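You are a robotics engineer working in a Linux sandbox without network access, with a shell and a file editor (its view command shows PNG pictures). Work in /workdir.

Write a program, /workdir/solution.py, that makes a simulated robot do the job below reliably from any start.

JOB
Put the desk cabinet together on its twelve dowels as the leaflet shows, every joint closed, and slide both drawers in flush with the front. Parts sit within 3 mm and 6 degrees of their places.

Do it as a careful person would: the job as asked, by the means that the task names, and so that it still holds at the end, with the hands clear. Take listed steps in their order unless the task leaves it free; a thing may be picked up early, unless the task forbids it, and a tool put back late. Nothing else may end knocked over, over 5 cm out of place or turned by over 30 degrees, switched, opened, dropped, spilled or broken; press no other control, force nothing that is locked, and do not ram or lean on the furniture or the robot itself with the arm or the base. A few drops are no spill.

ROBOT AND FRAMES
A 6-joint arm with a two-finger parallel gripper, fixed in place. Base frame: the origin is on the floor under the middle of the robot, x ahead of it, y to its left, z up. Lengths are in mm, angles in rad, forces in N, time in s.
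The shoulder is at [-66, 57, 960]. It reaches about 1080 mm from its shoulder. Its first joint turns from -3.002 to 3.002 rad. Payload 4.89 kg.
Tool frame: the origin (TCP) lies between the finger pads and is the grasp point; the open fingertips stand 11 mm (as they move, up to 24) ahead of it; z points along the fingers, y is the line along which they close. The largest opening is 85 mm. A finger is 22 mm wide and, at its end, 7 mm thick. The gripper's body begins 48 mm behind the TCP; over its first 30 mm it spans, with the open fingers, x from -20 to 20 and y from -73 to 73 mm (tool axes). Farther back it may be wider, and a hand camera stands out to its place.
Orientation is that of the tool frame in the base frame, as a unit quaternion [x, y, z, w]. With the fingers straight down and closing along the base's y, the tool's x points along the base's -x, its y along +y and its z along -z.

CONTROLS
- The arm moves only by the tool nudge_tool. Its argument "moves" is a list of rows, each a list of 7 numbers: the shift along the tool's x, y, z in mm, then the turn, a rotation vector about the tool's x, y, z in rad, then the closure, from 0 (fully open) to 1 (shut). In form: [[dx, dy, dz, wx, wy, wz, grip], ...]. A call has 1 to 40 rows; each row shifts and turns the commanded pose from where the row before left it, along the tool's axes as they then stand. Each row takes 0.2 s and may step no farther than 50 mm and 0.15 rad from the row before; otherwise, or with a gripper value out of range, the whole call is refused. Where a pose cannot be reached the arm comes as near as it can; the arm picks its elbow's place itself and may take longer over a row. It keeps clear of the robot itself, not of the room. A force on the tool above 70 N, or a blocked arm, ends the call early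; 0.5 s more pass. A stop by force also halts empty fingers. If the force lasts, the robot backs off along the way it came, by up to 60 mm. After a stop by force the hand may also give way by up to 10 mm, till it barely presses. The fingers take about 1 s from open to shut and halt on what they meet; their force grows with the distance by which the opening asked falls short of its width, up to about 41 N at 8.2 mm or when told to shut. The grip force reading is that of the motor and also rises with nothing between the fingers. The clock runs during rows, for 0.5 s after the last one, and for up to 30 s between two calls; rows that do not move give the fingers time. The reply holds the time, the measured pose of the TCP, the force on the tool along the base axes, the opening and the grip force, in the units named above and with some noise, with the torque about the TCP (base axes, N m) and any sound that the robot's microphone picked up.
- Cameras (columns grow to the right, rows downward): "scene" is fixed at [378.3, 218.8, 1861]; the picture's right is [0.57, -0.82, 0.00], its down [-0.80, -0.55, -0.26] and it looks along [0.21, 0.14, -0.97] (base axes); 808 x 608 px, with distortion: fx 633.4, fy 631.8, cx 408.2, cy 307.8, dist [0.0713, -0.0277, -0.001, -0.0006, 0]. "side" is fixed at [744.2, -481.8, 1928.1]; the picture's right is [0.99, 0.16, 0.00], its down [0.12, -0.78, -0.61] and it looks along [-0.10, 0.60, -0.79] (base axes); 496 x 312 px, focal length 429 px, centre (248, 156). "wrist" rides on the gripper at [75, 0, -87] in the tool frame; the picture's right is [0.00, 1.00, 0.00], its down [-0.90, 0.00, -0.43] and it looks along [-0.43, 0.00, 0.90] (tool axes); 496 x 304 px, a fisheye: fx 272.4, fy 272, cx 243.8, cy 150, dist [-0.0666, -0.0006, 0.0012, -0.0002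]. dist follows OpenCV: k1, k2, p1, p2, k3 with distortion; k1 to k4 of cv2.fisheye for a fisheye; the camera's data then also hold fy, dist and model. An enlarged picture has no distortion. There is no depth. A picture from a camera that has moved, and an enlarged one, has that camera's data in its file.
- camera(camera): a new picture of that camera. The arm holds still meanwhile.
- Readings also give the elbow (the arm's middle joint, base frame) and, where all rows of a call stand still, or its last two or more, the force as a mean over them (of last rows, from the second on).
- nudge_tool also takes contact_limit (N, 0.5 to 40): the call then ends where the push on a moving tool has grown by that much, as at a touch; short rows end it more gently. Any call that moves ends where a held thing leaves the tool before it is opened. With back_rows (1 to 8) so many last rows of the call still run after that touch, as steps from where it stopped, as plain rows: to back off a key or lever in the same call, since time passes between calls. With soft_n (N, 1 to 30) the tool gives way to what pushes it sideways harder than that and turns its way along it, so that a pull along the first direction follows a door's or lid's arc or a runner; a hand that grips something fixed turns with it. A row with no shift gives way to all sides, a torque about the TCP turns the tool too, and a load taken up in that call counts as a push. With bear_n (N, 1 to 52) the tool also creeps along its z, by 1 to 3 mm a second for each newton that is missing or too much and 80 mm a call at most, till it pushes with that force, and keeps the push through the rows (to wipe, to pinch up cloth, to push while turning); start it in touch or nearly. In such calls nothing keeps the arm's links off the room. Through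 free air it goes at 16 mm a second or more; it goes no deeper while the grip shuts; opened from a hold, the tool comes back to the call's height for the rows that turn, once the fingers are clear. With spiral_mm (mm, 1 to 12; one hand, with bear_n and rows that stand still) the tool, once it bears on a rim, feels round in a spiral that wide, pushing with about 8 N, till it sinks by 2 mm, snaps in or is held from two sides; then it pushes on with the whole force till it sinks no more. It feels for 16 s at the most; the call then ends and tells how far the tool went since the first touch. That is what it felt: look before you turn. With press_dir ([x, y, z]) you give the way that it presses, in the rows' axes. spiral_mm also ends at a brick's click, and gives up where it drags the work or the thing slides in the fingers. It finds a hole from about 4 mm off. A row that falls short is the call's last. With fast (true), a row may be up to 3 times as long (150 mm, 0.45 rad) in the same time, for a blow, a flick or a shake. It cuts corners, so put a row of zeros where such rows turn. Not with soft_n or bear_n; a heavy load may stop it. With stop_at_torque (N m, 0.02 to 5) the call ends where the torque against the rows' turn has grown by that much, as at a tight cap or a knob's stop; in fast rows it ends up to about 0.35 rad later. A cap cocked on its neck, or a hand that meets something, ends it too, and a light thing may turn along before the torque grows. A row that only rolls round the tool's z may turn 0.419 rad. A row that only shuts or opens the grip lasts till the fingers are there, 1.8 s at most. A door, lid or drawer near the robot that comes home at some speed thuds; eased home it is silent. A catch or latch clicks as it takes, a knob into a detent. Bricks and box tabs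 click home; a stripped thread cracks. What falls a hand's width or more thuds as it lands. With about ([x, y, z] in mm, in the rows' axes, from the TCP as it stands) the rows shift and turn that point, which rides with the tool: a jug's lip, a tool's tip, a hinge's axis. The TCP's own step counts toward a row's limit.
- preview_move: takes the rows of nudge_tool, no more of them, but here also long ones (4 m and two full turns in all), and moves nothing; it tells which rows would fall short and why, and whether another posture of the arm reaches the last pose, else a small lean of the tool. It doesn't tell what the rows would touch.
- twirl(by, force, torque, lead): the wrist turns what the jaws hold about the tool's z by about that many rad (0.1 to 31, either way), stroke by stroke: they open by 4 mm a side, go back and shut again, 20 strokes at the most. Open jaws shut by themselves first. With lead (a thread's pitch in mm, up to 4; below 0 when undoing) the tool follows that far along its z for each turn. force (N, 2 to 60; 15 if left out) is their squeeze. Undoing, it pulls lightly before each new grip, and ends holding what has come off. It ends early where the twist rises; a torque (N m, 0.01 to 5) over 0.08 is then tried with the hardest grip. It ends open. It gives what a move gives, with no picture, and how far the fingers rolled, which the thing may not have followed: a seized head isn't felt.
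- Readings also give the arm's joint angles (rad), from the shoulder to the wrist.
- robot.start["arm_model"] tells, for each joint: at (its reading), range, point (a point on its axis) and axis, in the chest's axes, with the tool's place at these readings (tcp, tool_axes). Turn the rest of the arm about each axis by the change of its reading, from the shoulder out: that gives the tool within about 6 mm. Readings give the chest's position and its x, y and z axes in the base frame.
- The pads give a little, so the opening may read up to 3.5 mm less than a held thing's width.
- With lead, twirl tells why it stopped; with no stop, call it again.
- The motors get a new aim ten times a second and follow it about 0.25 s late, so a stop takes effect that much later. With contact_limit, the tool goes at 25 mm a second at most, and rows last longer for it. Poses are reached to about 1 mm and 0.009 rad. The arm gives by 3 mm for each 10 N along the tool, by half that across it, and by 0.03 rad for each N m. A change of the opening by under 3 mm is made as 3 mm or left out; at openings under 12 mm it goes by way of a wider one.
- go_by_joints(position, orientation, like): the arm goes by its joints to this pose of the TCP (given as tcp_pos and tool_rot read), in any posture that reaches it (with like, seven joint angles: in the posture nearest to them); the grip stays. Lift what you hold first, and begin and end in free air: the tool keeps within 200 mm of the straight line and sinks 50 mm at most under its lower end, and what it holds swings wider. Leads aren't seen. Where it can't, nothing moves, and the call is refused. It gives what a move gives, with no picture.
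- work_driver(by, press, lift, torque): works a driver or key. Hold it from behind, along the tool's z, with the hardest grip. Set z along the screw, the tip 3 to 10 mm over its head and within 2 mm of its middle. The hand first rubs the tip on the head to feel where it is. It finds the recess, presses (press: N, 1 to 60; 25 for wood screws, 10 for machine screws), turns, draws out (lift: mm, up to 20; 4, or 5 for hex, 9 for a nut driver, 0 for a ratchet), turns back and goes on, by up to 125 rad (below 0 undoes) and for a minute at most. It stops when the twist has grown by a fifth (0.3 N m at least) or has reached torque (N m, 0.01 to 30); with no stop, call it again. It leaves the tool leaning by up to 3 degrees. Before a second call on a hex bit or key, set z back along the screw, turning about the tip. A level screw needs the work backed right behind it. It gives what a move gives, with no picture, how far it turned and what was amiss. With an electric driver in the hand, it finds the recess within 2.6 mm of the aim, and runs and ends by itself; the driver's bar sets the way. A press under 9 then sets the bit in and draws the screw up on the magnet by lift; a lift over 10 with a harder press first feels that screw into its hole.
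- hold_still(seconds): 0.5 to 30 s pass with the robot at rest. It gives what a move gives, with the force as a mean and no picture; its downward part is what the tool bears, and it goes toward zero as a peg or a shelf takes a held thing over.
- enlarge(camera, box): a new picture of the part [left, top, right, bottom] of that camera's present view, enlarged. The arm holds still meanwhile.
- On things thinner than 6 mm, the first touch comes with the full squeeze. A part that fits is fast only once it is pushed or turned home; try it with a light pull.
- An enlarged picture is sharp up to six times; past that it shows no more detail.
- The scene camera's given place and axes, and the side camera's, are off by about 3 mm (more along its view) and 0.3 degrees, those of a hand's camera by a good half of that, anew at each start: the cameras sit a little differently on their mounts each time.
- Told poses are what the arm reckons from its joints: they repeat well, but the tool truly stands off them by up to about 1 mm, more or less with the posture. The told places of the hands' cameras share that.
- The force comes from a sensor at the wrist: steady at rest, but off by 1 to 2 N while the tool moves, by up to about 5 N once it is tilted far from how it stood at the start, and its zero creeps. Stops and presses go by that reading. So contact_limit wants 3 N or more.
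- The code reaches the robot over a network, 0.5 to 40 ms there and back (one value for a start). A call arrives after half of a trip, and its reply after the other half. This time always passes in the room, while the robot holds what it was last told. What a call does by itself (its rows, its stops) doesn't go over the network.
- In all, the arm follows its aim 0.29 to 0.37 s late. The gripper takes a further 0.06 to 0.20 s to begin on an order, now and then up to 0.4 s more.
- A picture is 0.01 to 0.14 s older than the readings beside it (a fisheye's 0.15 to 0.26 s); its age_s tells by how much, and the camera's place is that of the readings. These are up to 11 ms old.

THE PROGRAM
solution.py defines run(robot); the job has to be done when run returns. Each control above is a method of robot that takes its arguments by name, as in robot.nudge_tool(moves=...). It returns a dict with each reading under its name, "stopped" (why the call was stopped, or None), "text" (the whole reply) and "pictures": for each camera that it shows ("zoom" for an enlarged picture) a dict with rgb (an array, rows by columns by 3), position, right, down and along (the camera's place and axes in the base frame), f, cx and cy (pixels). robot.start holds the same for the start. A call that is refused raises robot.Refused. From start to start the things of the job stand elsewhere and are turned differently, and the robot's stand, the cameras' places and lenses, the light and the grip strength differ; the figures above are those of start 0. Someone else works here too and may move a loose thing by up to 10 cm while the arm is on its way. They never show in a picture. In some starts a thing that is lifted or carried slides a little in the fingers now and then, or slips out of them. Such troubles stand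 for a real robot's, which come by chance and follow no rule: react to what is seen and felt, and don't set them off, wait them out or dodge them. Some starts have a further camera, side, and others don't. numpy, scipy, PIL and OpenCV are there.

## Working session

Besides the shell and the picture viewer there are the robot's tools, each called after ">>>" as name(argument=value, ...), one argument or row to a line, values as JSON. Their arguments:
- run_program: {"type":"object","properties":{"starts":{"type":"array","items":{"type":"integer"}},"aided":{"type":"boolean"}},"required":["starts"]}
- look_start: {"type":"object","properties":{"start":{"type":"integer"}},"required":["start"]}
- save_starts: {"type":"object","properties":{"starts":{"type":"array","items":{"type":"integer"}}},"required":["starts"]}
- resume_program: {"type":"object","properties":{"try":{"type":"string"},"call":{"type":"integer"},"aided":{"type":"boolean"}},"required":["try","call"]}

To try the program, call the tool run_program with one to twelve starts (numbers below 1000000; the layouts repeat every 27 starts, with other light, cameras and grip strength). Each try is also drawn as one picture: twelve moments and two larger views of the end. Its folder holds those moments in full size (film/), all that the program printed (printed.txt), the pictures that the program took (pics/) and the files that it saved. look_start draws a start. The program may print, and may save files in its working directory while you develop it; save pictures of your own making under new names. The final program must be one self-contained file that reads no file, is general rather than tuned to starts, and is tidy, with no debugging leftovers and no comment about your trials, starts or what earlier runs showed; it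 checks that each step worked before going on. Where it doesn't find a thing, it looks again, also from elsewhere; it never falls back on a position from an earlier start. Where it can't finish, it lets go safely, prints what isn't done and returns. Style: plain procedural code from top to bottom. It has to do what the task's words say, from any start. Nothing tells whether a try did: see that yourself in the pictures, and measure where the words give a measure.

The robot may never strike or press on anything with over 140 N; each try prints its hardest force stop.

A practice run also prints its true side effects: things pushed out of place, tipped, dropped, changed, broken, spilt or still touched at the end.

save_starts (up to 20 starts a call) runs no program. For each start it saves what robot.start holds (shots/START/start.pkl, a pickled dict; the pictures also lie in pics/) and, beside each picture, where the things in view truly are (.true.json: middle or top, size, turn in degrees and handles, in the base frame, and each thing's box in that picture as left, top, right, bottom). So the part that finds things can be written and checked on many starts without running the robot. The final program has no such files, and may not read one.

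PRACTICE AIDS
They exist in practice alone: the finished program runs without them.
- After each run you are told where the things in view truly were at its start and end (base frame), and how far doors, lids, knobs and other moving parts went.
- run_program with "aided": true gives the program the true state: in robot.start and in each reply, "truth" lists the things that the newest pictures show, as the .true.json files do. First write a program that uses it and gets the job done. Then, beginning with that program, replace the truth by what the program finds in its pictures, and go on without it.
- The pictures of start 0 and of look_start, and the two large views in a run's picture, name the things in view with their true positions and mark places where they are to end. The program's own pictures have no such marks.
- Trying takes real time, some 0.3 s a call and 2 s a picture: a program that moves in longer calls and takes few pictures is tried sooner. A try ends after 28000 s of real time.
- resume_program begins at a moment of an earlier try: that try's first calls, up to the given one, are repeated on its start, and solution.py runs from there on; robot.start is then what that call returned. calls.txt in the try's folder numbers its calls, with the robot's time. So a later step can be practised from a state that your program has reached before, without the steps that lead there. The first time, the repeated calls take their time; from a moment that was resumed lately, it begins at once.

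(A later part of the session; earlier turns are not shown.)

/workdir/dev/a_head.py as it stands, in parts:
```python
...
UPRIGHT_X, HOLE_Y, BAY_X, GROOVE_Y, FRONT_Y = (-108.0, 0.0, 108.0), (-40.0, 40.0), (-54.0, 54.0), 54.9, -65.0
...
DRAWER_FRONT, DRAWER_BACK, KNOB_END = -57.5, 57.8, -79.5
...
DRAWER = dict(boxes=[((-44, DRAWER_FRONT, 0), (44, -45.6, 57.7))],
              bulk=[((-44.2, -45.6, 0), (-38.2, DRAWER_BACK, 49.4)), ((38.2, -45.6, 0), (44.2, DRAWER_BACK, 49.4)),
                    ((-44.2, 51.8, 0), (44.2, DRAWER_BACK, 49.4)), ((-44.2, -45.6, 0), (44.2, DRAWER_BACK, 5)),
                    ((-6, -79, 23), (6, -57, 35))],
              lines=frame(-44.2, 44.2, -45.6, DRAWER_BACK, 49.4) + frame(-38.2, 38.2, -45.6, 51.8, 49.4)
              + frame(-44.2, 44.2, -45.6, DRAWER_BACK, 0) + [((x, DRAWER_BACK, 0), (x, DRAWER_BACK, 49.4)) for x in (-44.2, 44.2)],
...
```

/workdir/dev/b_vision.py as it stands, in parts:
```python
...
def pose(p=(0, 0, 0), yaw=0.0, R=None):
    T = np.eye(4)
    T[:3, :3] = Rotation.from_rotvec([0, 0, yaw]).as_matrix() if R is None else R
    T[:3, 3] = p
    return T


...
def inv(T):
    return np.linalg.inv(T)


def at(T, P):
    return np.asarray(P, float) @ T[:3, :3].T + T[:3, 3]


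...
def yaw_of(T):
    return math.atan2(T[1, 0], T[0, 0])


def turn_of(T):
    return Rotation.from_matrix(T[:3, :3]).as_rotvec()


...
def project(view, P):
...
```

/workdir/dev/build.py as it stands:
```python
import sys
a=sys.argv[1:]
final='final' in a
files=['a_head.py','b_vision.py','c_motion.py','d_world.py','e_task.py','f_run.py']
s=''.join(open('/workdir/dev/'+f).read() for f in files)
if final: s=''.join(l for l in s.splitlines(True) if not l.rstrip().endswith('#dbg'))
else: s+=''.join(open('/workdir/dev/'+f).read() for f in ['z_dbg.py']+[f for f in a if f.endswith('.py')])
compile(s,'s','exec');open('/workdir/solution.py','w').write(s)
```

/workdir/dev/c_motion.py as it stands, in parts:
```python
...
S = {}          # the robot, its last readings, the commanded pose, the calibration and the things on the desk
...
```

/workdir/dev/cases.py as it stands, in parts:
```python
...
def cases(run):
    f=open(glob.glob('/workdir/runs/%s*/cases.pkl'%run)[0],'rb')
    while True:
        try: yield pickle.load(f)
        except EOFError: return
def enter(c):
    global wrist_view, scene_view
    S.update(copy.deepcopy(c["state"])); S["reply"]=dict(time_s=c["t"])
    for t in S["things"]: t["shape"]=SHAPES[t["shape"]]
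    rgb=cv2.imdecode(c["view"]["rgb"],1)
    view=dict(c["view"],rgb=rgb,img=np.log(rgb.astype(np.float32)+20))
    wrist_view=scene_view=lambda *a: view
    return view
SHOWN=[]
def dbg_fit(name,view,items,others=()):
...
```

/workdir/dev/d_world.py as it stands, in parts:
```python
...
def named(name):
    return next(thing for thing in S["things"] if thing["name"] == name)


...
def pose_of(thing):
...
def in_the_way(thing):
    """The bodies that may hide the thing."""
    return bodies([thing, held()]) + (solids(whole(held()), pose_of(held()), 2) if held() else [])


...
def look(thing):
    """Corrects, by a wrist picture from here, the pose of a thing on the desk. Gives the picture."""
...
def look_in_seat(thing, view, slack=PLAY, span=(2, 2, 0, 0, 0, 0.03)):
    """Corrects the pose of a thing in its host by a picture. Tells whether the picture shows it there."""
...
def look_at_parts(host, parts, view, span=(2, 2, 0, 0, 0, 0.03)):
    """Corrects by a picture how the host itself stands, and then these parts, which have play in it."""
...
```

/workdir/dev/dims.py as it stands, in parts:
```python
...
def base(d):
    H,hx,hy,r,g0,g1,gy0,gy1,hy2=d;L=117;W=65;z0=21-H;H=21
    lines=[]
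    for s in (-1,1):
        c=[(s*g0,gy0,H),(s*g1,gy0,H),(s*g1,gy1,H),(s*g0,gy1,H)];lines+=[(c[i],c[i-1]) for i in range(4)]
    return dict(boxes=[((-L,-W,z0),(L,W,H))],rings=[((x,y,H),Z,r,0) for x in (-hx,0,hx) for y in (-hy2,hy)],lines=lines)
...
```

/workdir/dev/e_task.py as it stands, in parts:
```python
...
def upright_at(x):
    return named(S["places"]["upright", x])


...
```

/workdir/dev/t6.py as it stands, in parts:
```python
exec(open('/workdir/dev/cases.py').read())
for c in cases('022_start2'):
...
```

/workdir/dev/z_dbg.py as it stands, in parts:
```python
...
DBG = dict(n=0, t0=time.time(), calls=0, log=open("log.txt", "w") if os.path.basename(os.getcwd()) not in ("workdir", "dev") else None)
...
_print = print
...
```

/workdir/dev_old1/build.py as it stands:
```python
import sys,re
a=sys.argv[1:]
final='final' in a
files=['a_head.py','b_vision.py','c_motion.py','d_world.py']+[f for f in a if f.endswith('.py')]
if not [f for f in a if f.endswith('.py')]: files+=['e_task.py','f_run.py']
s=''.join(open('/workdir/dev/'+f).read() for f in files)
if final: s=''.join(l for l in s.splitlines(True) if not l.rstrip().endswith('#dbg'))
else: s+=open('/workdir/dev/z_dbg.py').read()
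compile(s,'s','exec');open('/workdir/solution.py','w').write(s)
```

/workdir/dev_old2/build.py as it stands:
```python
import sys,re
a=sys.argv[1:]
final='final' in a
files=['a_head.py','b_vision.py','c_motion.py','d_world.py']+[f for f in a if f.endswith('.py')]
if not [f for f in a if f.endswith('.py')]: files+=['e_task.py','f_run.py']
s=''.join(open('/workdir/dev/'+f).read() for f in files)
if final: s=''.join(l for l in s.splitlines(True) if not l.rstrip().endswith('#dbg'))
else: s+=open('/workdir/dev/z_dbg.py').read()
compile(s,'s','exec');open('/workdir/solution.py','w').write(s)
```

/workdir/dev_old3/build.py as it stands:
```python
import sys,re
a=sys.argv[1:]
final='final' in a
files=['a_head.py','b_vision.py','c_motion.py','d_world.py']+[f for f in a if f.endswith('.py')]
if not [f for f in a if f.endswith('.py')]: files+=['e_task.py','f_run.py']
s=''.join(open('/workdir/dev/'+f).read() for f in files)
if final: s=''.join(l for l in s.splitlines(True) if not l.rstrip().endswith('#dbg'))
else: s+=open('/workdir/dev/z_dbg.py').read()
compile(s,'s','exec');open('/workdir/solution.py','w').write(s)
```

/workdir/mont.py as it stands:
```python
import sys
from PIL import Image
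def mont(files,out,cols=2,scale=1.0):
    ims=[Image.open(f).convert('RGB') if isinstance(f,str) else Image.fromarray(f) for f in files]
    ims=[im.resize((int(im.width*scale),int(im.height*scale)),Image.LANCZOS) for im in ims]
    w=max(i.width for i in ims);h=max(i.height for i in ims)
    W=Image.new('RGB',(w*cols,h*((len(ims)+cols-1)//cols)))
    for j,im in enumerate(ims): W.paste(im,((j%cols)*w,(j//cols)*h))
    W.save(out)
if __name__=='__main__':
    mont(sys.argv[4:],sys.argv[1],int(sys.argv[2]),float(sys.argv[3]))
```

>>> resume_program(
  try="034_start35",
  call=493,
  aided=true,
)

```text
start 35: the program crashed; ended at 929 s after 23 calls; force stops 3, the hardest at 70 N; side effects: ch drawer1 is still touched; picture: runs/037_start35/film.png
truly, at the start (base frame, mm): cabinet base middle [627.0, 264.0, 750.0], turned 38.0 degrees; beech dowel middle [355.0, 476.0, 762.0], turned -70.0 degrees; beech dowel middle [369.0, 438.0, 762.0], turned -70.0 degrees; beech dowel middle [383.0, 401.0, 762.0], turned -70.0 degrees; beech dowel middle [397.0, 363.0, 762.0], turned -70.0 degrees; beech dowel middle [393.0, 490.0, 762.0], turned -70.0 degrees; beech dowel middle [407.0, 452.0, 762.0], turned -70.0 degrees; beech dowel middle [421.0, 415.0, 762.0], turned -70.0 degrees; beech dowel middle [435.0, 377.0, 762.0], turned -70.0 degrees; beech dowel middle [430.0, 504.0, 762.0], turned -70.0 degrees; beech dowel middle [444.0, 466.0, 762.0], turned -70.0 degrees; beech dowel middle [458.0, 429.0, 762.0], turned -70.0 degrees; beech dowel middle [472.0, 391.0, 762.0], turned -70.0 degrees; cabinet upright middle [810.0, 361.0, 770.0], turned 21.0 degrees; cabinet upright middle [747.0, 141.0, 770.0], turned 48.0 degrees; cabinet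 upright middle [921.0, 101.0, 770.0], turned -42.0 degrees
truly, at the end (base frame, mm): cabinet base middle [627.0, 263.0, 750.0], turned 38.0 degrees; beech dowel middle [688.0, 361.0, 764.0], turned -109.0 degrees; beech dowel middle [602.0, 295.0, 764.0], turned -86.0 degrees; beech dowel middle [517.0, 229.0, 764.0], turned -86.0 degrees; beech dowel middle [566.0, 166.0, 764.0], turned -86.0 degrees; beech dowel middle [602.0, 295.0, 817.0], turned -109.0 degrees; beech dowel middle [516.0, 229.0, 817.0], turned -86.0 degrees; beech dowel middle [737.0, 297.0, 764.0], turned -86.0 degrees; beech dowel middle [651.0, 232.0, 764.0], turned -86.0 degrees; beech dowel middle [687.0, 361.0, 817.0], turned -86.0 degrees; beech dowel middle [736.0, 297.0, 817.0], turned -86.0 degrees; beech dowel middle [651.0, 231.0, 817.0], turned -86.0 degrees; beech dowel middle [565.0, 166.0, 817.0], turned -86.0 degrees; cabinet upright middle [541.0, 197.0, 791.0], turned -142.0 degrees; cabinet upright middle [626.0, 263.0, 791.0], turned 38.0 degrees; cabinet upright middle [712.0, 329.0, 791.0], turned -142.0 degrees
[894] {'name': 'cabinet base', 'centre': [627.0, 263.0, 750.0], 'size': [234.0, 130.0, 21.0], 'yaw': 38.0, 'tilt': 0, 'foot_top_z': [740.0, 761.0]}
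[894] {'name': 'cabinet upright', 'centre': [541.0, 197.0, 791.0], 'size': [18.0, 130.0, 60.0], 'yaw': -142.0, 'tilt': 0, 'foot_top_z': [761.0, 821.0]}
[894] {'name': 'cabinet upright', 'centre': [626.0, 263.0, 791.0], 'size': [18.0, 130.0, 60.0], 'yaw': 38.0, 'tilt': 0, 'foot_top_z': [761.0, 821.0]}
[894] {'name': 'cabinet upright', 'centre': [712.0, 329.0, 791.0], 'size': [18.0, 130.0, 60.0], 'yaw': -142.0, 'tilt': 0, 'foot_top_z': [761.0, 821.0]}
[898] proud 0.1974636568206023 top [-0.8  0.4 81.2] [array([-106.8,    0.2,   20.7]), array([-1.7,  1.2, 21.1]), array([106.1,  -0.6,  20.9])]
[901] proud 1.2714762645876192 top [-0.8  0.4 81.1] [array([-107. ,    0.2,   20.7]), array([-2.1,  0. , 21.2]), array([106.3,  -0.5,  21. ])]
[903] the arm stopped in row 9: the force on the tool passed its limit at 70 N (the readings are from after the stop); the commanded pose is now the measured one
[907] the arm stopped in row 3: the force on the tool passed its limit at 70 N (the readings are from after the stop); the commanded pose is now the measured one
[915] touch 0 12 -10.07 0.9447398602607924
[923] touch -54 12 -9.12 -0.4453310908044259
Traceback (most recent call last):
  File "solution.py", line 2474, in run
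    travel(pose(-10 * inward) @ tool)
    ~~~~~~^^^^^^^^^^^^^^^^^^^^^^^^^^^
  File "solution.py", line 926, in travel
    move(up + across + down, rest=rest)
    ~~~~^^^^^^^^^^^^^^^^^^^^^^^^^^^^^^^
  File "solution.py", line 651, in move
    raise Trouble("the arm " + reply["stopped"])
<run_path>.Trouble: the arm stopped in row 5: the force on the tool passed its limit at 70 N (the readings are from after the stop); the commanded pose is now the measured one
```

```bash
cd /workdir; ls runs/037_start35; python3 mont.py pics/a.png 2 2 runs/037_start35/front-54.png runs/037_start35/front54.png
```

```text
calls.txt
cases.pkl
f0898_001_base.jpg
f0898_002_front.jpg
f0900_003_base.jpg
f0900_004_front.jpg
film
film.png
front-54.png
front54.png
log.txt
pics
printed.txt
solution.py
```

View /workdir/pics/a.png

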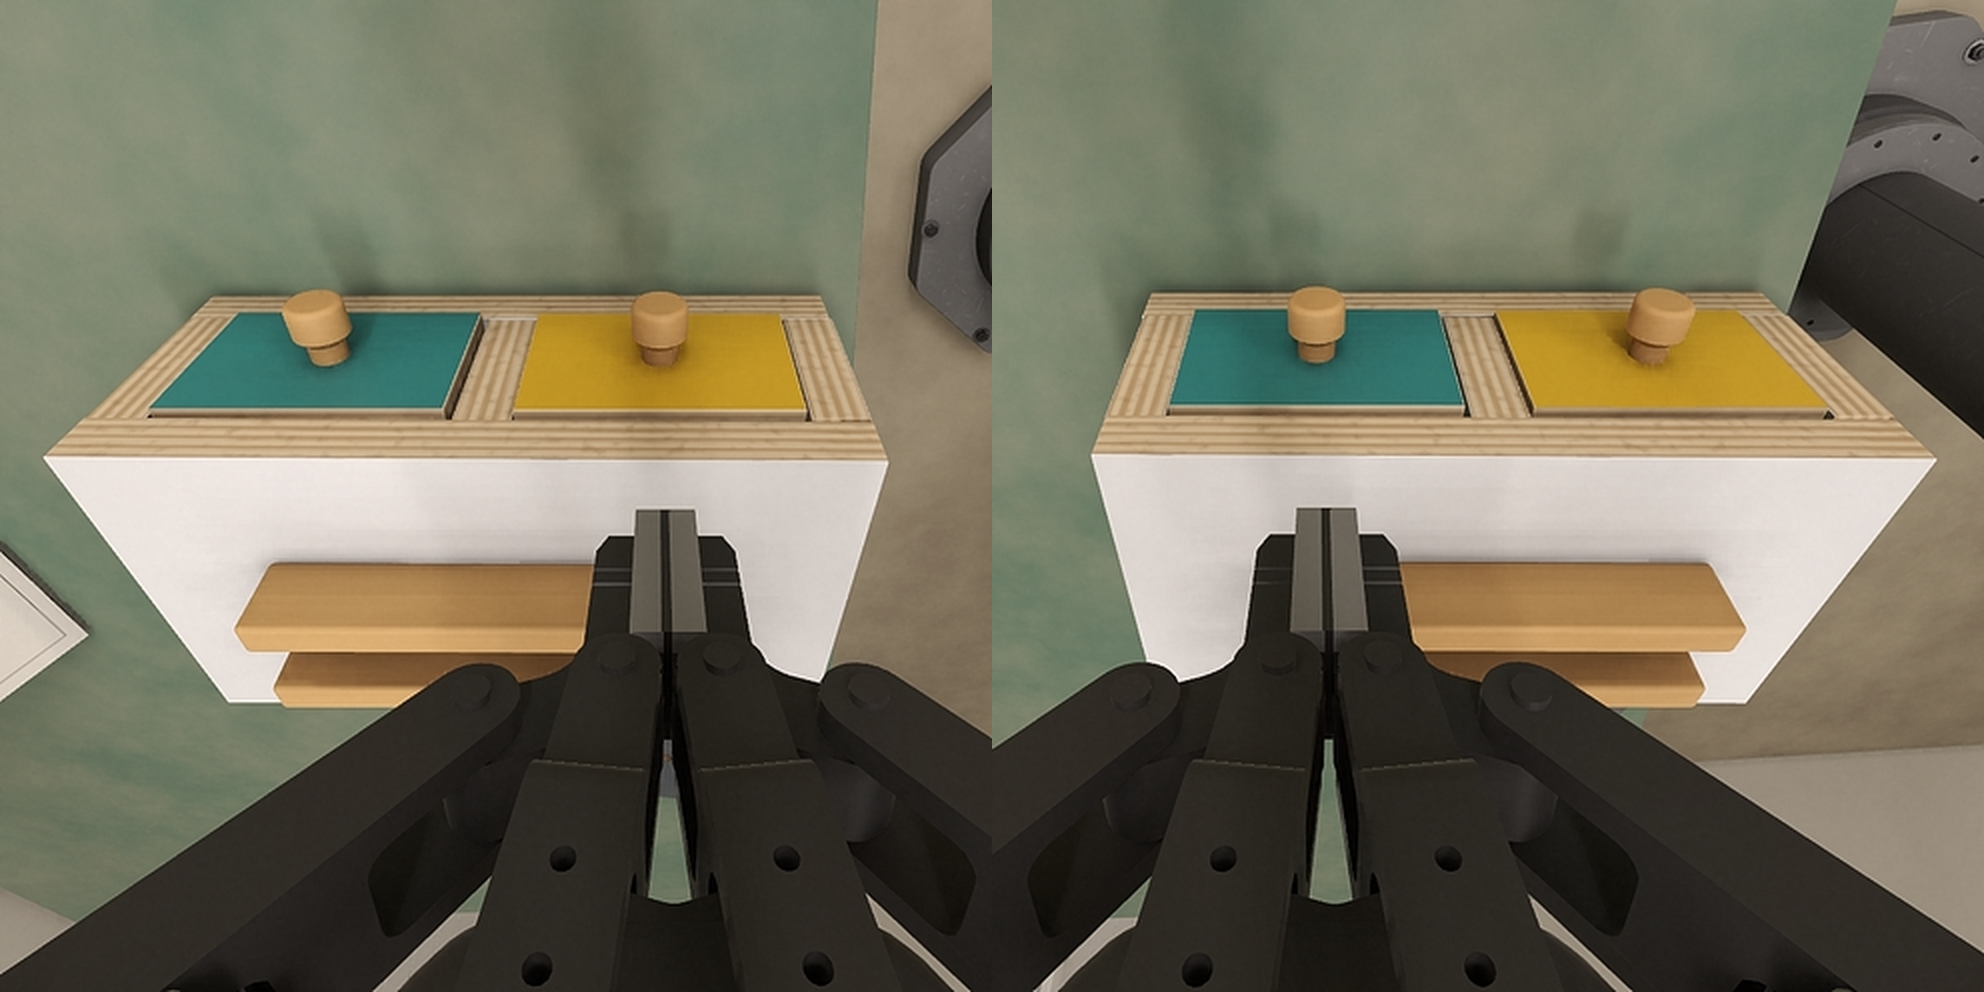

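```bash
cd /workdir; cat dev/cases.py; cat dev/b_vision.py | head -330
```

```text
"""Offline access to recorded pictures with the program's state."""
import glob, sys, copy
exec(compile(open('/workdir/solution.py').read(),'/workdir/solution.py','exec'))
sys.path.insert(0,'/workdir')
from mont import mont
S["reply"]=dict(time_s=0)
def cases(run):
    f=open(glob.glob('/workdir/runs/%s*/cases.pkl'%run)[0],'rb')
    while True:
        try: yield pickle.load(f)
        except EOFError: return
def enter(c):
    global wrist_view, scene_view
    S.update(copy.deepcopy(c["state"])); S["reply"]=dict(time_s=c["t"])
    for t in S["things"]: t["shape"]=SHAPES[t["shape"]]
    rgb=cv2.imdecode(c["view"]["rgb"],1)
    view=dict(c["view"],rgb=rgb,img=np.log(rgb.astype(np.float32)+20))
    wrist_view=scene_view=lambda *a: view
    return view
SHOWN=[]
def dbg_fit(name,view,items,others=()):
    im=cv2.resize(view["rgb"],None,fx=1.5,fy=1.5,interpolation=cv2.INTER_CUBIC)
    for shape,T in items:
        p=edge_profiles(view,shape,T,others,2)
        if p:
            w,v=nearest_edge(p,offsets(p,T),1.2)
            for q,x in zip(p["uv"],v): cv2.circle(im,tuple(int(a) for a in np.round(((q+0.5)*1.5-0.5)*8)),9,(0,255,0) if x>0.4 else (255,0,0),-1,cv2.LINE_AA,3)
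    cv2.putText(im,"%s t=%.0f"%(name,S["reply"]["time_s"]),(5,22),0,0.7,(255,255,0),2)
    SHOWN.append(im)
learn_arm(pickle.load(open("/workdir/shots/1/start.pkl","rb")))
# ---------------------------------------------------------------- poses

def pose(p=(0, 0, 0), yaw=0.0, R=None):
    T = np.eye(4)
    T[:3, :3] = Rotation.from_rotvec([0, 0, yaw]).as_matrix() if R is None else R
    T[:3, 3] = p
    return T


def step(v):
    """The pose of a shift v[:3] and a rotation vector v[3:]."""
    return pose(v[:3], R=Rotation.from_rotvec(np.array(v[3:], float)).as_matrix())


def shift(x=0.0, y=0.0, z=0.0):
    return pose((x, y, z))


def inv(T):
    return np.linalg.inv(T)


def at(T, P):
    return np.asarray(P, float) @ T[:3, :3].T + T[:3, 3]


def about(point, turn):
    return pose(point) @ step([0, 0, 0, *turn]) @ inv(pose(point))


def dot(a, b):
    return (a * b).sum(-1)


def yaw_of(T):
    return math.atan2(T[1, 0], T[0, 0])


def turn_of(T):
    return Rotation.from_matrix(T[:3, :3]).as_rotvec()


def tilt_of(T):
    return math.acos(min(1.0, max(-1.0, T[2, 2])))


def wrap(a, period=2 * math.pi):
    return (a + period / 2) % period - period / 2


def unit(v):
    v = np.asarray(v, float)
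    return v / np.maximum(np.linalg.norm(v, axis=-1, keepdims=True), 1e-9)


# ---------------------------------------------------------------- fitting a shape's edges to pictures

def project(view, P):
    Q = at(inv(view["T"]), P)
    q = Q[..., :2] / np.maximum(Q[..., 2:], 1e-3)
    if "bend" in view:
        r2 = np.minimum((q ** 2).sum(-1, keepdims=True), 1.2)
        q = q * (1 + view["bend"][0] * r2 + view["bend"][1] * r2 ** 2)
    return q * view["f"] + view["c"]


def as_view(picture, mount=np.eye(4), hand=()):
    R = Rotation.from_matrix(np.stack([picture["right"], picture["down"], picture["along"]], 1)).as_matrix()
    view = dict(T=pose(picture["position"], R=R) @ mount, f=np.array([picture["f"], picture.get("fy", picture["f"])]),
                c=np.array([picture["cx"], picture["cy"]]), img=np.log(picture["rgb"].astype(np.float32) + 20), hand=list(hand))
    if picture.get("model") == "radial":
        view["bend"] = picture["dist"][:2]
    return view


def segment(a, b, pitch):
    a, b = np.array(a, float), np.array(b, float)
    n = max(1, int(round(np.linalg.norm(b - a) / pitch - 0.3)))
    return a + np.outer((np.arange(n) + 0.5) / n, b - a), np.tile(unit(b - a), (n, 1))


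def box_edges(box):
    edges = []
    for axis in range(3):
        for i in (0, 1):
            for j in (0, 1):
                a = np.zeros(3)
                a[(axis + 1) % 3], a[(axis + 2) % 3] = box[i][(axis + 1) % 3], box[j][(axis + 2) % 3]
                b = a.copy()
                a[axis], b[axis] = box[0][axis], box[1][axis]
                edges.append((a, b))
    return edges


def joined(members):
    """One shape made of several, given as (shape, its pose in the whole)."""
    return dict(members=list(members), period=2 * math.pi)


def outline(shape, eye):
    """Points on a shape's edges and the edges' directions, for an eye given in the shape's frame."""
    if "members" in shape:
        found = [(outline(member, at(inv(T), eye)), T) for member, T in shape["members"]]
        return np.concatenate([at(T, P) for (P, _), T in found]), np.concatenate([D @ T[:3, :3].T for (_, D), T in found])
    pitch = shape.get("pitch", 4.0)
    lines = list(shape.get("lines", []))
    rings = list(shape.get("rings", []))
    for box in shape.get("boxes", []):
        lines += box_edges(box)
    found = []
    for a, b, radius in shape.get("rods", []):
        a, b = np.array(a, float), np.array(b, float)
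        axis = unit(b - a)
        out = eye - a - axis * ((eye - a) @ axis)
        far = np.linalg.norm(out)
        if far > 2 * radius:
            k = radius / far
            for side in (-1, 1):
                rim = radius * (k * out / far + side * math.sqrt(1 - k * k) * np.cross(axis, out / far))
                found.append(segment(a + rim, b + rim, 1.5))
    for centre, axis, radius, *faces in rings:
        axis, sight = np.array(axis, float), unit(eye - np.array(centre))
        u = np.roll(np.abs(axis), 1)
        angle = np.arange(20)[:, None] * math.pi / 10
        spoke = np.cos(angle) * u + np.sin(angle) * np.cross(axis, u)
        shown = [(math.cos(a) * spoke + math.sin(a) * axis) @ sight > 0 for a in np.radians(faces)]
        keep = shown[0] != shown[1] if faces else np.full(20, sight @ axis > 0)
        found.append(((centre + radius * spoke)[keep], np.cross(axis, spoke)[keep]))
    found += [segment(a, b, pitch) for a, b in lines]
    return np.concatenate([f[0] for f in found]), np.concatenate([f[1] for f in found])


def solids(shape, T, grow=0.0):
    """A shape's body as a list of (pose, low corner, high corner)."""
    if "members" in shape:
        return [body for member, place in shape["members"] for body in solids(member, T @ place, grow)]
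    return [(T, np.array(lo) - grow, np.array(hi) + grow) for lo, hi in shape.get("boxes", []) + shape.get("bulk", [])]


def hidden(eye, P, bodies):
    behind = np.zeros(len(P), bool)
    for T, lo, hi in bodies:
        back = inv(T)
        e = at(back, eye)
        d = at(back, P) - e
        d[np.abs(d) < 1e-9] = 1e-9
        t0, t1 = (lo - e) / d, (hi - e) / d
        enter, leave = np.minimum(t0, t1).max(1), np.maximum(t0, t1).min(1)
        behind |= (enter < leave) & (enter < 1) & (leave > 0)
    return behind


def edge_profiles(view, shape, T, others, reach):
    """For each visible edge point: how much the picture looks like an edge, along the edge's normal."""
    eye = view["T"][:3, 3]
    P, D = outline(shape, at(inv(T), eye))
    W = at(T, P)
    uv = project(view, W)
    size = np.array(view["img"].shape[1::-1])
    along = project(view, at(T, P + D)) - uv
    scale = view["f"][0] / np.linalg.norm(W - eye, axis=1)
    facing = (np.linalg.norm(along, axis=1) > 0.3 * scale) & ~hidden(eye, W, solids(shape, T, -0.08))
    keep = facing & (uv > 4).all(1) & (uv < size - 5).all(1) & (at(inv(view["T"]), W)[:, 2] > 20)
    keep[keep] = ~hidden(eye, W[keep], list(others) + view["hand"])
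    if keep.sum() < 3:
        return None
    P, uv, along = P[keep], uv[keep], unit(along[keep])
    normal = along[:, ::-1] * [1, -1]
    n = int(min(90, (reach + 2) * np.median(scale[keep]))) + 6
    s = np.arange(-n, n + 1)
    colour = 0
    for k in (-2, -1, 1, 2, 0):
        q = (uv[:, None] + s[None, :, None] * normal[:, None] + k * along[:, None]).astype(np.float32)
        colour = colour + cv2.remap(view["img"], q[..., 0], q[..., 1], cv2.INTER_LINEAR, borderMode=cv2.BORDER_REPLICATE) / 5
    slope = ndimage.gaussian_filter1d(colour, 1.0, axis=1, order=1, mode="nearest")
    tint = slope - slope.mean(2, keepdims=True)
    g = np.sqrt(slope.mean(2) ** 2 + 4 * (tint ** 2).sum(2))
    left, right = np.roll(g, 1, 1), np.roll(g, -1, 1)
    peak = (g >= left) & (g > right)
    peak[:, [0, -1]] = False
    where = s + np.clip(0.5 * (left - right) / np.minimum(left - 2 * g + right, -1e-9), -0.5, 0.5)
    rival = ndimage.maximum_filter1d(g, 2 * int(4 * np.median(scale[keep])) + 1, axis=1)    # wood grain is faint next to a true edge
    strength = np.where(peak, g ** 2 / (g ** 2 + EDGE_CONTRAST ** 2), 0) * (0.5 + 0.5 * g / np.maximum(rival, 1e-6))
    if "fresh" in view:
        strength *= cv2.remap(view["fresh"], q[..., 0], q[..., 1], cv2.INTER_LINEAR)
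    return dict(view=view, P=P, uv=uv, normal=normal, where=where, strength=strength, n=n, scale=np.median(scale[keep]),
                shown=keep.sum() / facing.sum())


def offsets(prof, T):
    return ((project(prof["view"], at(T, prof["P"])) - prof["uv"]) * prof["normal"]).sum(1)


def jacobian(prof, T):
    d = offsets(prof, T)
    return d, np.stack([(offsets(prof, T @ step(np.eye(6)[k] * h)) - d) / h for k, h in enumerate([0.1] * 3 + [1e-3] * 3)], 1)


def nearest_edge(prof, d, width):
    vote = prof["strength"] * np.exp(-0.5 * ((prof["where"] - d[:, None]) / width) ** 2)
    best = vote.argmax(1)
    rows = np.arange(len(d))
    return prof["where"][rows, best], vote[rows, best]


def search(views, shape, T, span, others):
    """The best pose on a grid round T; span gives the half range along and about each of the shape's axes."""
    span = np.array(span, float)
    arm = np.abs(outline(shape, at(inv(T), views[0]["T"][:3, 3]))[0]).max()
    extent = span * np.repeat([1.0, arm], 3)
    profs = [p for p in (edge_profiles(v, shape, T, others, np.linalg.norm(extent)) for v in views) if p]
    if not profs:
        return T
    cell = max(extent.max() / 12, 1.5 / min(p["scale"] for p in profs))
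    while np.prod(2 * np.ceil(extent / cell) + 1) > 12000:
        cell *= 1.1
    axes = [np.linspace(-s, s, 2 * int(np.ceil(e / cell)) + 1) for s, e in zip(span, extent)]
    grid = np.stack(np.meshgrid(*axes, indexing="ij"), -1).reshape(-1, 6).astype(np.float32)
    total = 0
    for p in profs:
        width = max(1.0, 0.6 * cell * p["scale"])
        soft = p["strength"].copy()
        for k in range(1, int(2 * width) + 1):
            near = p["strength"] * math.exp(-0.5 * (k / width) ** 2)
            soft[:, k:] = np.maximum(soft[:, k:], near[:, :-k])
            soft[:, :-k] = np.maximum(soft[:, :-k], near[:, k:])
        J = jacobian(p, T)[1].astype(np.float32)
        for i in range(len(J)):
            total = total + soft[i][np.clip((grid @ J[i] + p["n"] + 0.5).astype(int), 0, 2 * p["n"])]
    total = total * (1 - 0.01 * ((grid / np.maximum(span, 1e-6)) ** 2).sum(1))
    return T @ step(grid[np.argmax(total)].astype(float))


def fit(views, shape, T, slack, span=None, others=()):
    """Fits a shape's pose to the pictures' edges. slack: how far it may go along and about each of its axes.

    Gives the pose, the share of its visible edges that the pictures show, and the matched edge points."""
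    if span is not None:
        span = np.array(span, float)
        T = search(views, shape, T, span, others)
        if span[:3].max() > 6:
            T = search(views, shape, T, span / 4, others)
    slack = np.array(slack, float)
    gone = np.zeros(6)
    for widths in ((3.0, 2.5, 2.0), (1.5, 1.2, 1.0, 1.0)):
        profs = [p for p in (edge_profiles(v, shape, T, others, 2.0) for v in views) if p]
        if not profs:
            return T, 0.0, []
        for width in widths:
            H, b = np.eye(6), -gone
            for p in profs:
                d, J = jacobian(p, T)
                where, vote = nearest_edge(p, d, width)
                J = J * slack
                H = H + J.T @ (J * vote[:, None])
                b = b + J.T @ (vote * (where - d))
            move = np.linalg.solve(H, b)
            gone = gone + move
            T = T @ step(move * slack)
    matches = []
    for p in profs:
        where, vote = nearest_edge(p, offsets(p, T), 1.2)
        matches.append(dict(p, uv=p["uv"] + where[:, None] * p["normal"], vote=vote))
    return T, float(np.concatenate([m["vote"] for m in matches]).mean()), matches


def fit_along(axes, views, shape, T, slack, span=None, others=()):
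    """As fit, with slack and span told in the frame axes."""
    seat = inv(axes) @ T
    axes, score, matches = fit(views, joined([(shape, seat)]), axes, slack, span, others)
    return axes @ seat, score, matches


def evidence(result):
    """How strongly a fit speaks for the thing being there: the edges that were seen, less those that were missed."""
    return sum((m["vote"] - 0.35).sum() for m in result[2])


def trust(result):
    """A fit's score, cut down if most of the thing is out of sight."""
    return result[1] * min(1.0, max([m["shown"] for m in result[2]] + [0]) / 0.6)


# ---------------------------------------------------------------- searching a picture of the desk
# A chart is a grid of places on the desk, into which a picture is redrawn as if seen from above.

def chart_of(view, height, low, high, cell, eye=(0.3, 0.2, 3000.0)):
    x, y = np.meshgrid(np.arange(low[0], high[0], cell), np.arange(low[1], high[1], cell))
    return dict(view=view, x=x, y=y, height=height, cell=cell, eye=np.array(eye), layers={})


def from_above(chart, z):
    """The picture redrawn for things at this height over the desk, and where it has something to tell."""
    view = chart["view"]
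    uv = project(view, np.stack([chart["x"], chart["y"], np.full_like(chart["x"], chart["height"] + z)], -1)).astype(np.float32)
    inside = (uv > 5).all(2) & (uv < np.array(view["img"].shape[1::-1]) - 6).all(2)
    if "fresh" in view:
        inside &= cv2.erode(cv2.remap(view["fresh"], uv[..., 0], uv[..., 1], cv2.INTER_LINEAR), np.ones((2, 2), np.uint8)) > 0.9
    return cv2.remap(view["img"], uv[..., 0], uv[..., 1], cv2.INTER_LINEAR, borderMode=cv2.BORDER_REPLICATE), inside


def desk_map(view, height):
    """A chart of all within the arm's reach, with the places that lie on the desk's green top."""
    chart = chart_of(view, height, (100, -600), (1400, 1100), 2.5)
    flat, inside = from_above(chart, 0)
    flat = cv2.GaussianBlur(flat, (0, 0), 1.5)
    green = flat[..., 1] - (flat[..., 0] + flat[..., 2]) / 2
    limit = 0.35 * np.percentile(green[inside], 88) + 0.65 * np.percentile(green[inside], 20)
    top = ndimage.binary_opening((green > limit) & inside, iterations=3)
    labels = ndimage.label(top)[0]
    top = labels == np.argmax(np.bincount(labels.ravel())[1:]) + 1
    hull = cv2.convexHull(np.argwhere(top)[:, ::-1].astype(np.int32))
    chart["desk"] = cv2.fillConvexPoly(np.zeros(top.shape, np.uint8), hull, 1) > 0
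    return chart


def edge_layer(chart, z, direction):
    """How much each place of the chart looks like an edge at height z that runs in this direction (in 15 degree steps)."""
    if z not in chart["layers"]:
        flat, inside = from_above(chart, z)
        flat = cv2.GaussianBlur(flat, (0, 0), 0.6)
        grey = flat.mean(2, keepdims=True)
        flat = np.concatenate([grey, 2 * (flat - grey)], 2)
        gx, gy = cv2.Scharr(flat, cv2.CV_32F, 1, 0) / 32, cv2.Scharr(flat, cv2.CV_32F, 0, 1) / 32
        xx, yy, xy = dot(gx, gx), dot(gy, gy), dot(gx, gy)
        chart["layers"][z] = dict(c=(yy - xx) / (xx + yy + 1e-9), s=-2 * xy / (xx + yy + 1e-9), g=inside * (xx + yy) / (xx + yy + 0.07 ** 2))
    layer = chart["layers"][z]
    if direction not in layer:
        a = direction * math.pi / 6
        along = np.maximum(layer["c"] * math.cos(a) + layer["s"] * math.sin(a), 0) ** 3 * layer["g"]
```

```bash
cd /workdir; python3 dev/build.py; cat > dev/flush.py <<'E'
exec(open('/workdir/dev/cases.py').read())
dbg=lambda *a:None
def edge(view,T,xs,z,kind):
    ys=np.arange(-70,-60,0.1)
    P=at(T,np.array([[(x,y,z) for y in ys] for x in xs]))
    uv=project(view,P).astype(np.float32)
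    c=cv2.remap(view["rgb"].astype(np.float32),uv[...,0],uv[...,1],cv2.INTER_CUBIC).mean(0)
    g=np.linalg.norm(ndimage.gaussian_filter1d(c,3,axis=0,order=1),axis=1)
    return ys[np.argmax(g)]+65
tiles=[]
for run in sys.argv[1:]:
    cs=[c for c in cases(run) if c["caller"]=="look" and c["name"]=="base"][-2:]
    for c,bay in zip(cs,BAY_X):
        view=enter(c); base=named("base")
        look(base); look_at_parts(base,[named("top")]+[upright_at(x) for x in UPRIGHT_X],view,None)
        d=named(S["places"]["drawer",bay])
        look_in_seat(d,view,[1,3,0.3,0.004,0.004,0.01],(1,10,0,0,0,0))
        T=base["T"]; xs=bay+np.r_[-38:-16:2,16:38:2]
        _print(run,bay,"proud %.2f"%(FRONT_Y-at(d["seat"],(0,DRAWER_FRONT,0))[1]),"z %.1f"%d["seat"][2,3],"| base low %.1f  drawer low %.1f  drawer up %.1f  top up %.1f"%tuple(-edge(view,T,xs,z,0) for z in (3.5,21,78.7,99)),"top seat %.1f"%-named("top")["seat"][1,3], "eye",at(inv(T),view["T"][:3,3]))
        X_,Y_=np.meshgrid(np.arange(bay-62,bay+62,0.16),np.arange(-78,-55,0.16))
        uv=project(view,at(T,np.stack([X_,Y_,0*X_+21],-1))).astype(np.float32)
        im=cv2.remap(view["rgb"],uv[...,0],uv[...,1],cv2.INTER_CUBIC); im[int(13/0.16),::6]=(255,0,0)
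        tiles.append(im)
cv2.imwrite('/workdir/pics/a.png',np.vstack([np.hstack(tiles[i:i+2]) for i in range(0,len(tiles),2)])[...,::-1])
E
python3 dev/flush.py 034_start27 034_start28 034_start29 034_start31 034_start35 034_start37 034_start38 034_start40
```

```text
034_start27 -54.0 proud -0.90 z 19.4 | base low -0.3  drawer low 1.3  drawer up -3.2  top up -0.8 top seat -1.5 eye [ -55.7 -182.2  237.1]
034_start27 54.0 proud -0.24 z 19.6 | base low -0.2  drawer low 1.9  drawer up 2.7  top up 0.0 top seat -1.5 eye [  52.2 -181.5  236.8]
034_start28 -54.0 proud 0.14 z 19.5 | base low -0.1  drawer low 2.6  drawer up 2.1  top up -0.7 top seat -1.4 eye [ -55.4 -182.9  236.8]
034_start28 54.0 proud -0.29 z 20.0 | base low -0.4  drawer low 1.5  drawer up 2.0  top up -0.3 top seat -1.4 eye [  52.8 -182.6  236.7]
034_start29 -54.0 proud -0.26 z 19.4 | base low -0.2  drawer low 2.5  drawer up -2.6  top up -0.1 top seat -1.2 eye [ -54.4 -187.4  239.4]
034_start29 54.0 proud -0.84 z 19.5 | base low -0.3  drawer low 1.9  drawer up 2.7  top up -0.1 top seat -1.1 eye [  53.6 -186.9  239.5]
034_start31 -54.0 proud -1.22 z 19.4 | base low -0.1  drawer low 0.8  drawer up -2.1  top up 0.2 top seat -1.0 eye [ -58.  -186.   240.1]
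034_start31 54.0 proud -0.27 z 19.3 | base low -0.3  drawer low 2.1  drawer up 3.1  top up -0.2 top seat -1.0 eye [  50.5 -185.4  240.5]
034_start35 -54.0 proud 0.23 z 19.5 | base low -0.2  drawer low 4.2  drawer up -2.8  top up -0.1 top seat -0.5 eye [ -54.9 -189.2  240.1]
034_start35 54.0 proud 1.32 z 19.9 | base low -0.2  drawer low 2.6  drawer up 2.9  top up 0.9 top seat -0.5 eye [  54.1 -189.1  240.4]
034_start37 -54.0 proud -0.53 z 19.6 | base low -0.1  drawer low 4.0  drawer up -2.1  top up -0.1 top seat -0.9 eye [ -55.2 -182.8  237.7]
034_start37 54.0 proud 0.86 z 19.6 | base low 0.0  drawer low 2.5  drawer up -2.4  top up -0.4 top seat -0.9 eye [  54.8 -182.8  237.7]
034_start38 -54.0 proud 0.64 z 19.4 | base low -0.2  drawer low 2.6  drawer up -3.5  top up -1.1 top seat -1.5 eye [ -55.  -182.1  238.6]
034_start38 54.0 proud 0.68 z 19.9 | base low -0.3  drawer low 2.2  drawer up 2.8  top up -0.2 top seat -1.6 eye [  53.5 -181.4  239. ]
034_start40 -54.0 proud -0.17 z 19.7 | base low -1.0  drawer low 3.3  drawer up 1.0  top up -1.2 top seat -2.0 eye [ -58.  -184.9  239.8]
034_start40 54.0 proud 1.52 z 19.9 | base low -0.1  drawer low 2.9  drawer up 2.5  top up 0.1 top seat -0.9 eye [  50.5 -187.7  239.8]
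```

View /workdir/pics/a.png

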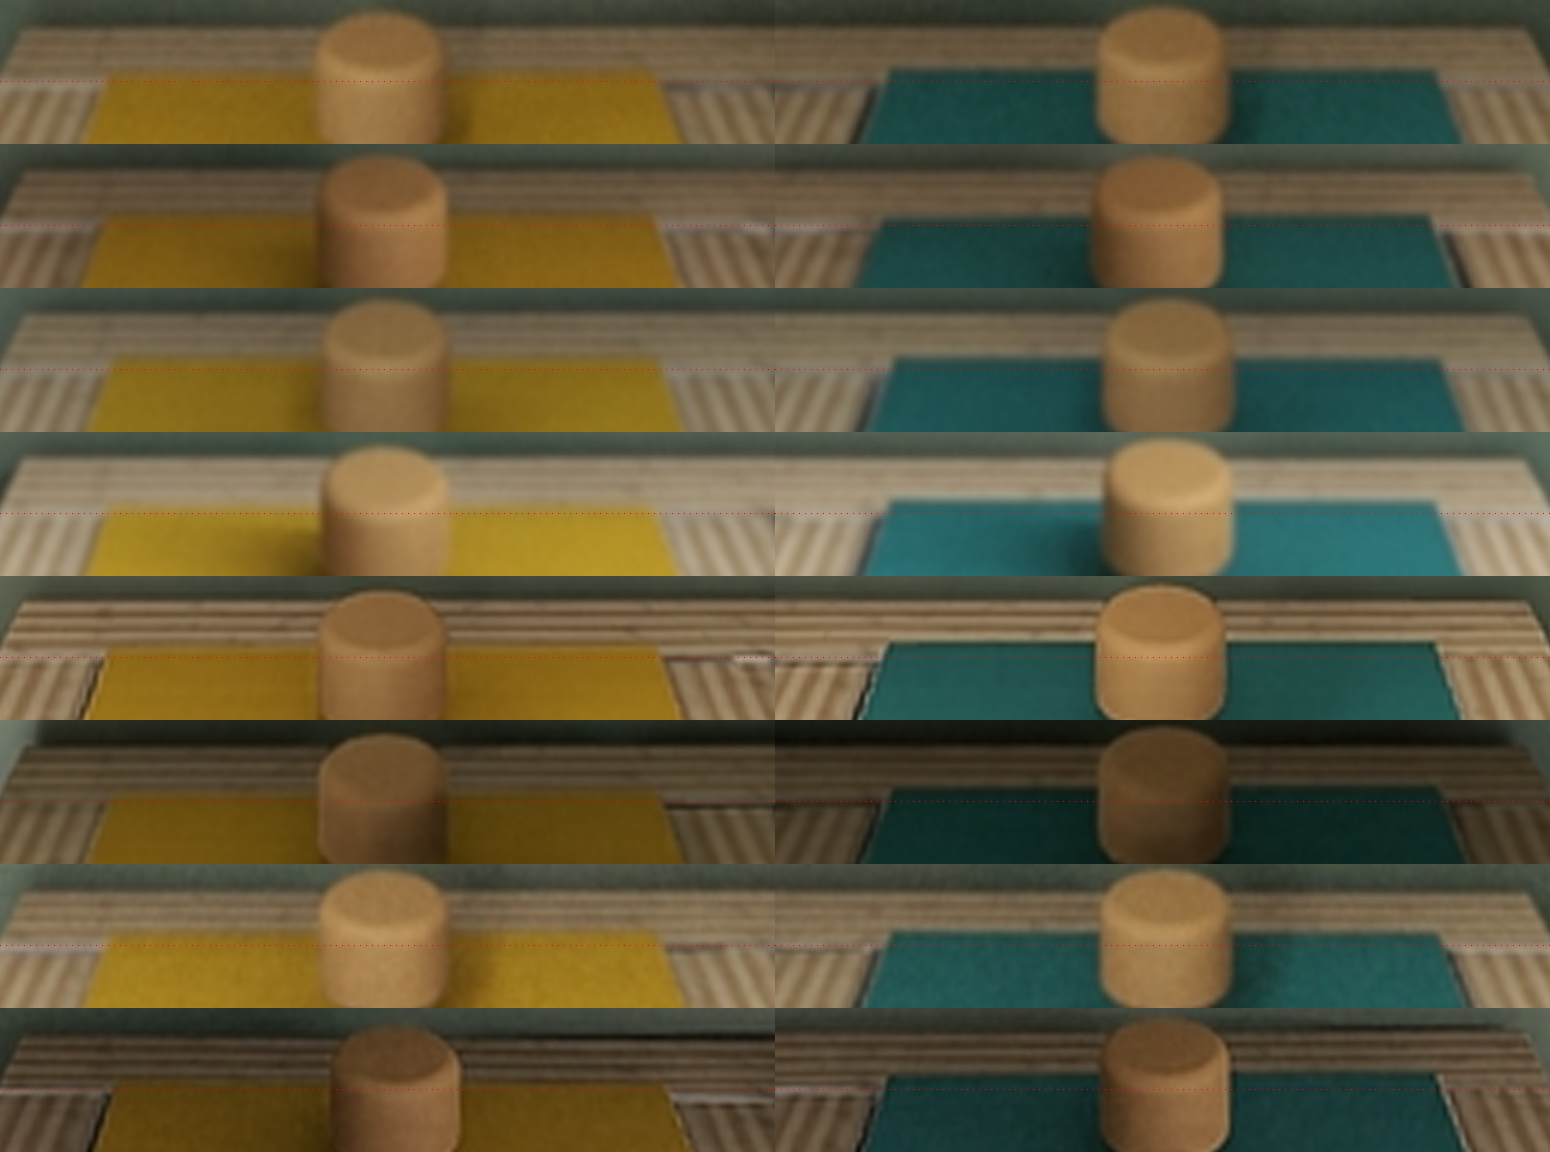

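```bash
cd /workdir; cat > dev/flush.py <<'E'
exec(open('/workdir/dev/cases.py').read())
dbg=lambda *a:None
def edge(view,T,xs,z,kind):
    ys=np.arange(-70,-60,0.1)
    P=at(T,np.array([[(x,y,z) for y in ys] for x in xs]))
    uv=project(view,P).astype(np.float32)
    c=cv2.remap(view["img"],uv[...,0],uv[...,1],cv2.INTER_CUBIC).mean(0)
    if kind: c=c-c.mean(1,keepdims=True)
    g=np.linalg.norm(ndimage.gaussian_filter1d(c,6,axis=0,order=1,mode="nearest"),axis=1)
    return ys[np.argmax(g)]+65
for run in sys.argv[1:]:
    cs=[c for c in cases(run) if c["caller"]=="look" and c["name"]=="base"][-2:]
    for c,bay in zip(cs,BAY_X):
        view=enter(c); base=named("base")
        look(base); look_at_parts(base,[named("top")]+[upright_at(x) for x in UPRIGHT_X],view,None)
        d=named(S["places"]["drawer",bay])
        s=d["seat"]; tl=1000*turn_of(s)
        d["seat"]=pose((s[0,3],s[1,3],21),yaw_of(s))
        look_in_seat(d,view,[1,3,0.01,0.0001,0.0001,0.01],(1,10,0,0,0,0))
        T=base["T"]; xs=bay+np.r_[-38:-16:2,16:38:2]
        _print(run,bay,"proud %.2f"%(FRONT_Y-at(d["seat"],(0,DRAWER_FRONT,0))[1]),"z %.1f"%d["seat"][2,3],"| base low %.1f  drawer low %.1f  drawer up %.1f  top up %.1f"%tuple(-edge(view,T,xs,z,k) for z,k in ((3.5,0),(21,1),(78.7,1),(99,0))),"top",named("top")["seat"][:3,3],[upright_at(x)["seat"][1:3,3] for x in UPRIGHT_X],tl)
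        SHOWN.clear(); 
        big=dict(view); dbg_fit("d",view,[(DRAWER,pose_of(d))],in_the_way(d))
        u,v=project(view,at(T,(bay,-70,50)))*1.5
        DBG.setdefault("t",[]).append(cv2.resize(SHOWN[0][int(v-75):int(v+75),int(u-150):int(u+150)],None,fx=2.5,fy=2.5,interpolation=cv2.INTER_CUBIC))
t=DBG["t"][-8:]
cv2.imwrite('/workdir/pics/a.png',np.vstack([np.hstack(t[i:i+2]) for i in range(0,len(t),2)])[...,::-1])
E
python3 dev/flush.py 034_start27 034_start28 034_start29 034_start31 034_start35 034_start37 034_start38 034_start40
```

```text
034_start27 -54.0 proud 1.31 z 21.0 | base low -0.2  drawer low 1.0  drawer up 2.3  top up -0.7 top [-0.9  1.5 81.4] [array([ 0.7, 20.8]), array([ 2.4, 20.8]), array([ 1.4, 20.9])] [16.3 -0.8 -1.9]
034_start27 54.0 proud 1.56 z 21.0 | base low -0.1  drawer low 1.4  drawer up 3.1  top up 0.0 top [-0.5  1.5 81.3] [array([ 1.5, 20.9]), array([ 2.3, 20.8]), array([ 1.5, 21. ])] [20.3 -2.9  1.6]
034_start28 -54.0 proud 1.81 z 21.0 | base low -0.1  drawer low 1.5  drawer up 2.4  top up -0.6 top [-0.3  1.4 81.4] [array([ 1.2, 21.4]), array([ 1.5, 21.1]), array([ 0.9, 21.4])] [12.7  3.3  1.7]
034_start28 54.0 proud 1.45 z 21.0 | base low -0.3  drawer low 0.9  drawer up 2.6  top up -0.3 top [ 0.1  1.4 81.6] [array([ 1. , 21.5]), array([ 1.3, 21.2]), array([ 1.4, 21.4])] [17.4  2.4 -2.4]
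034_start29 -54.0 proud 1.82 z 21.0 | base low -0.1  drawer low 1.5  drawer up 2.9  top up -0.1 top [-0.3  1.2 81.2] [array([ 1.3, 20.5]), array([-0.9, 20.7]), array([ 1.2, 21. ])] [17.4  1.5 -3.1]
034_start29 54.0 proud 1.21 z 21.0 | base low -0.2  drawer low 1.2  drawer up 3.1  top up -0.1 top [-0.   1.1 81.3] [array([ 1.3, 20.5]), array([-0.9, 20.7]), array([ 1.3, 21.1])] [24.2 -2.8  1. ]
034_start31 -54.0 proud 0.86 z 21.0 | base low 0.0  drawer low 0.6  drawer up 2.2  top up 0.2 top [-0.4  1.  80.9] [array([ 1.1, 21.2]), array([ 1.3, 21.1]), array([ 0.9, 21.4])] [18.7  2.9 -0.6]
034_start31 54.0 proud 1.76 z 21.0 | base low -0.2  drawer low 1.5  drawer up 3.4  top up -0.1 top [ 0.1  1.  81. ] [array([ 0.7, 21.2]), array([ 1.5, 21.1]), array([ 1.2, 21.5])] [21.5  1.   6.4]
034_start35 -54.0 proud 1.92 z 21.0 | base low -0.2  drawer low 1.2  drawer up 2.4  top up -0.2 top [-0.9  0.5 81. ] [array([ 0.6, 20.7]), array([ 1.6, 21. ]), array([-0.5, 20.9])] [ 8.   0.6 -3.3]
034_start35 54.0 proud 2.57 z 21.0 | base low -0.1  drawer low 2.2  drawer up 3.1  top up 0.8 top [-0.8  0.5 81. ] [array([ 0.2, 20.6]), array([ 0.3, 21.1]), array([-0.4, 20.9])] [ 8.4 -1.2  0.6]
034_start37 -54.0 proud 1.00 z 21.0 | base low 0.1  drawer low 1.0  drawer up 1.9  top up -0.1 top [ 0.4  0.9 80.8] [array([ 0.8, 20.9]), array([ 0.4, 21. ]), array([ 0.7, 21.2])] [ 6.7  1.  -3.6]
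034_start37 54.0 proud 2.28 z 21.0 | base low 0.1  drawer low 1.9  drawer up 2.9  top up -0.4 top [ 0.8  0.9 80.9] [array([ 0.7, 20.9]), array([ 1.2, 21. ]), array([ 1.4, 21.2])] [ 9.8 -0.9 -3. ]
034_start38 -54.0 proud 2.27 z 21.0 | base low -0.1  drawer low 2.0  drawer up 2.9  top up -1.0 top [ 0.2  1.5 81.3] [array([ 1.8, 20.9]), array([-0.7, 21.3]), array([ 1. , 21.3])] [11.   3.4 -1.4]
034_start38 54.0 proud 2.17 z 21.0 | base low -0.2  drawer low 1.7  drawer up 3.1  top up -0.2 top [ 0.6  1.6 81.4] [array([ 1.6, 21. ]), array([-0.7, 21.3]), array([ 0.9, 21.4])] [14.8  0.   2.8]
034_start40 -54.0 proud 1.05 z 21.0 | base low -1.0  drawer low 1.1  drawer up 1.1  top up -1.3 top [-0.1  2.  80.8] [array([-0.6, 21.1]), array([ 2.2, 21.3]), array([ 2.4, 21.3])] [ 0.1 -0.1 -2.4]
034_start40 54.0 proud 2.35 z 21.0 | base low -0.1  drawer low 2.2  drawer up 2.8  top up 0.1 top [ 0.2  0.9 80.6] [array([-0.5, 20.9]), array([ 1.1, 21.2]), array([ 0.9, 21.2])] [ 1.9 -1.3  7.2]
```

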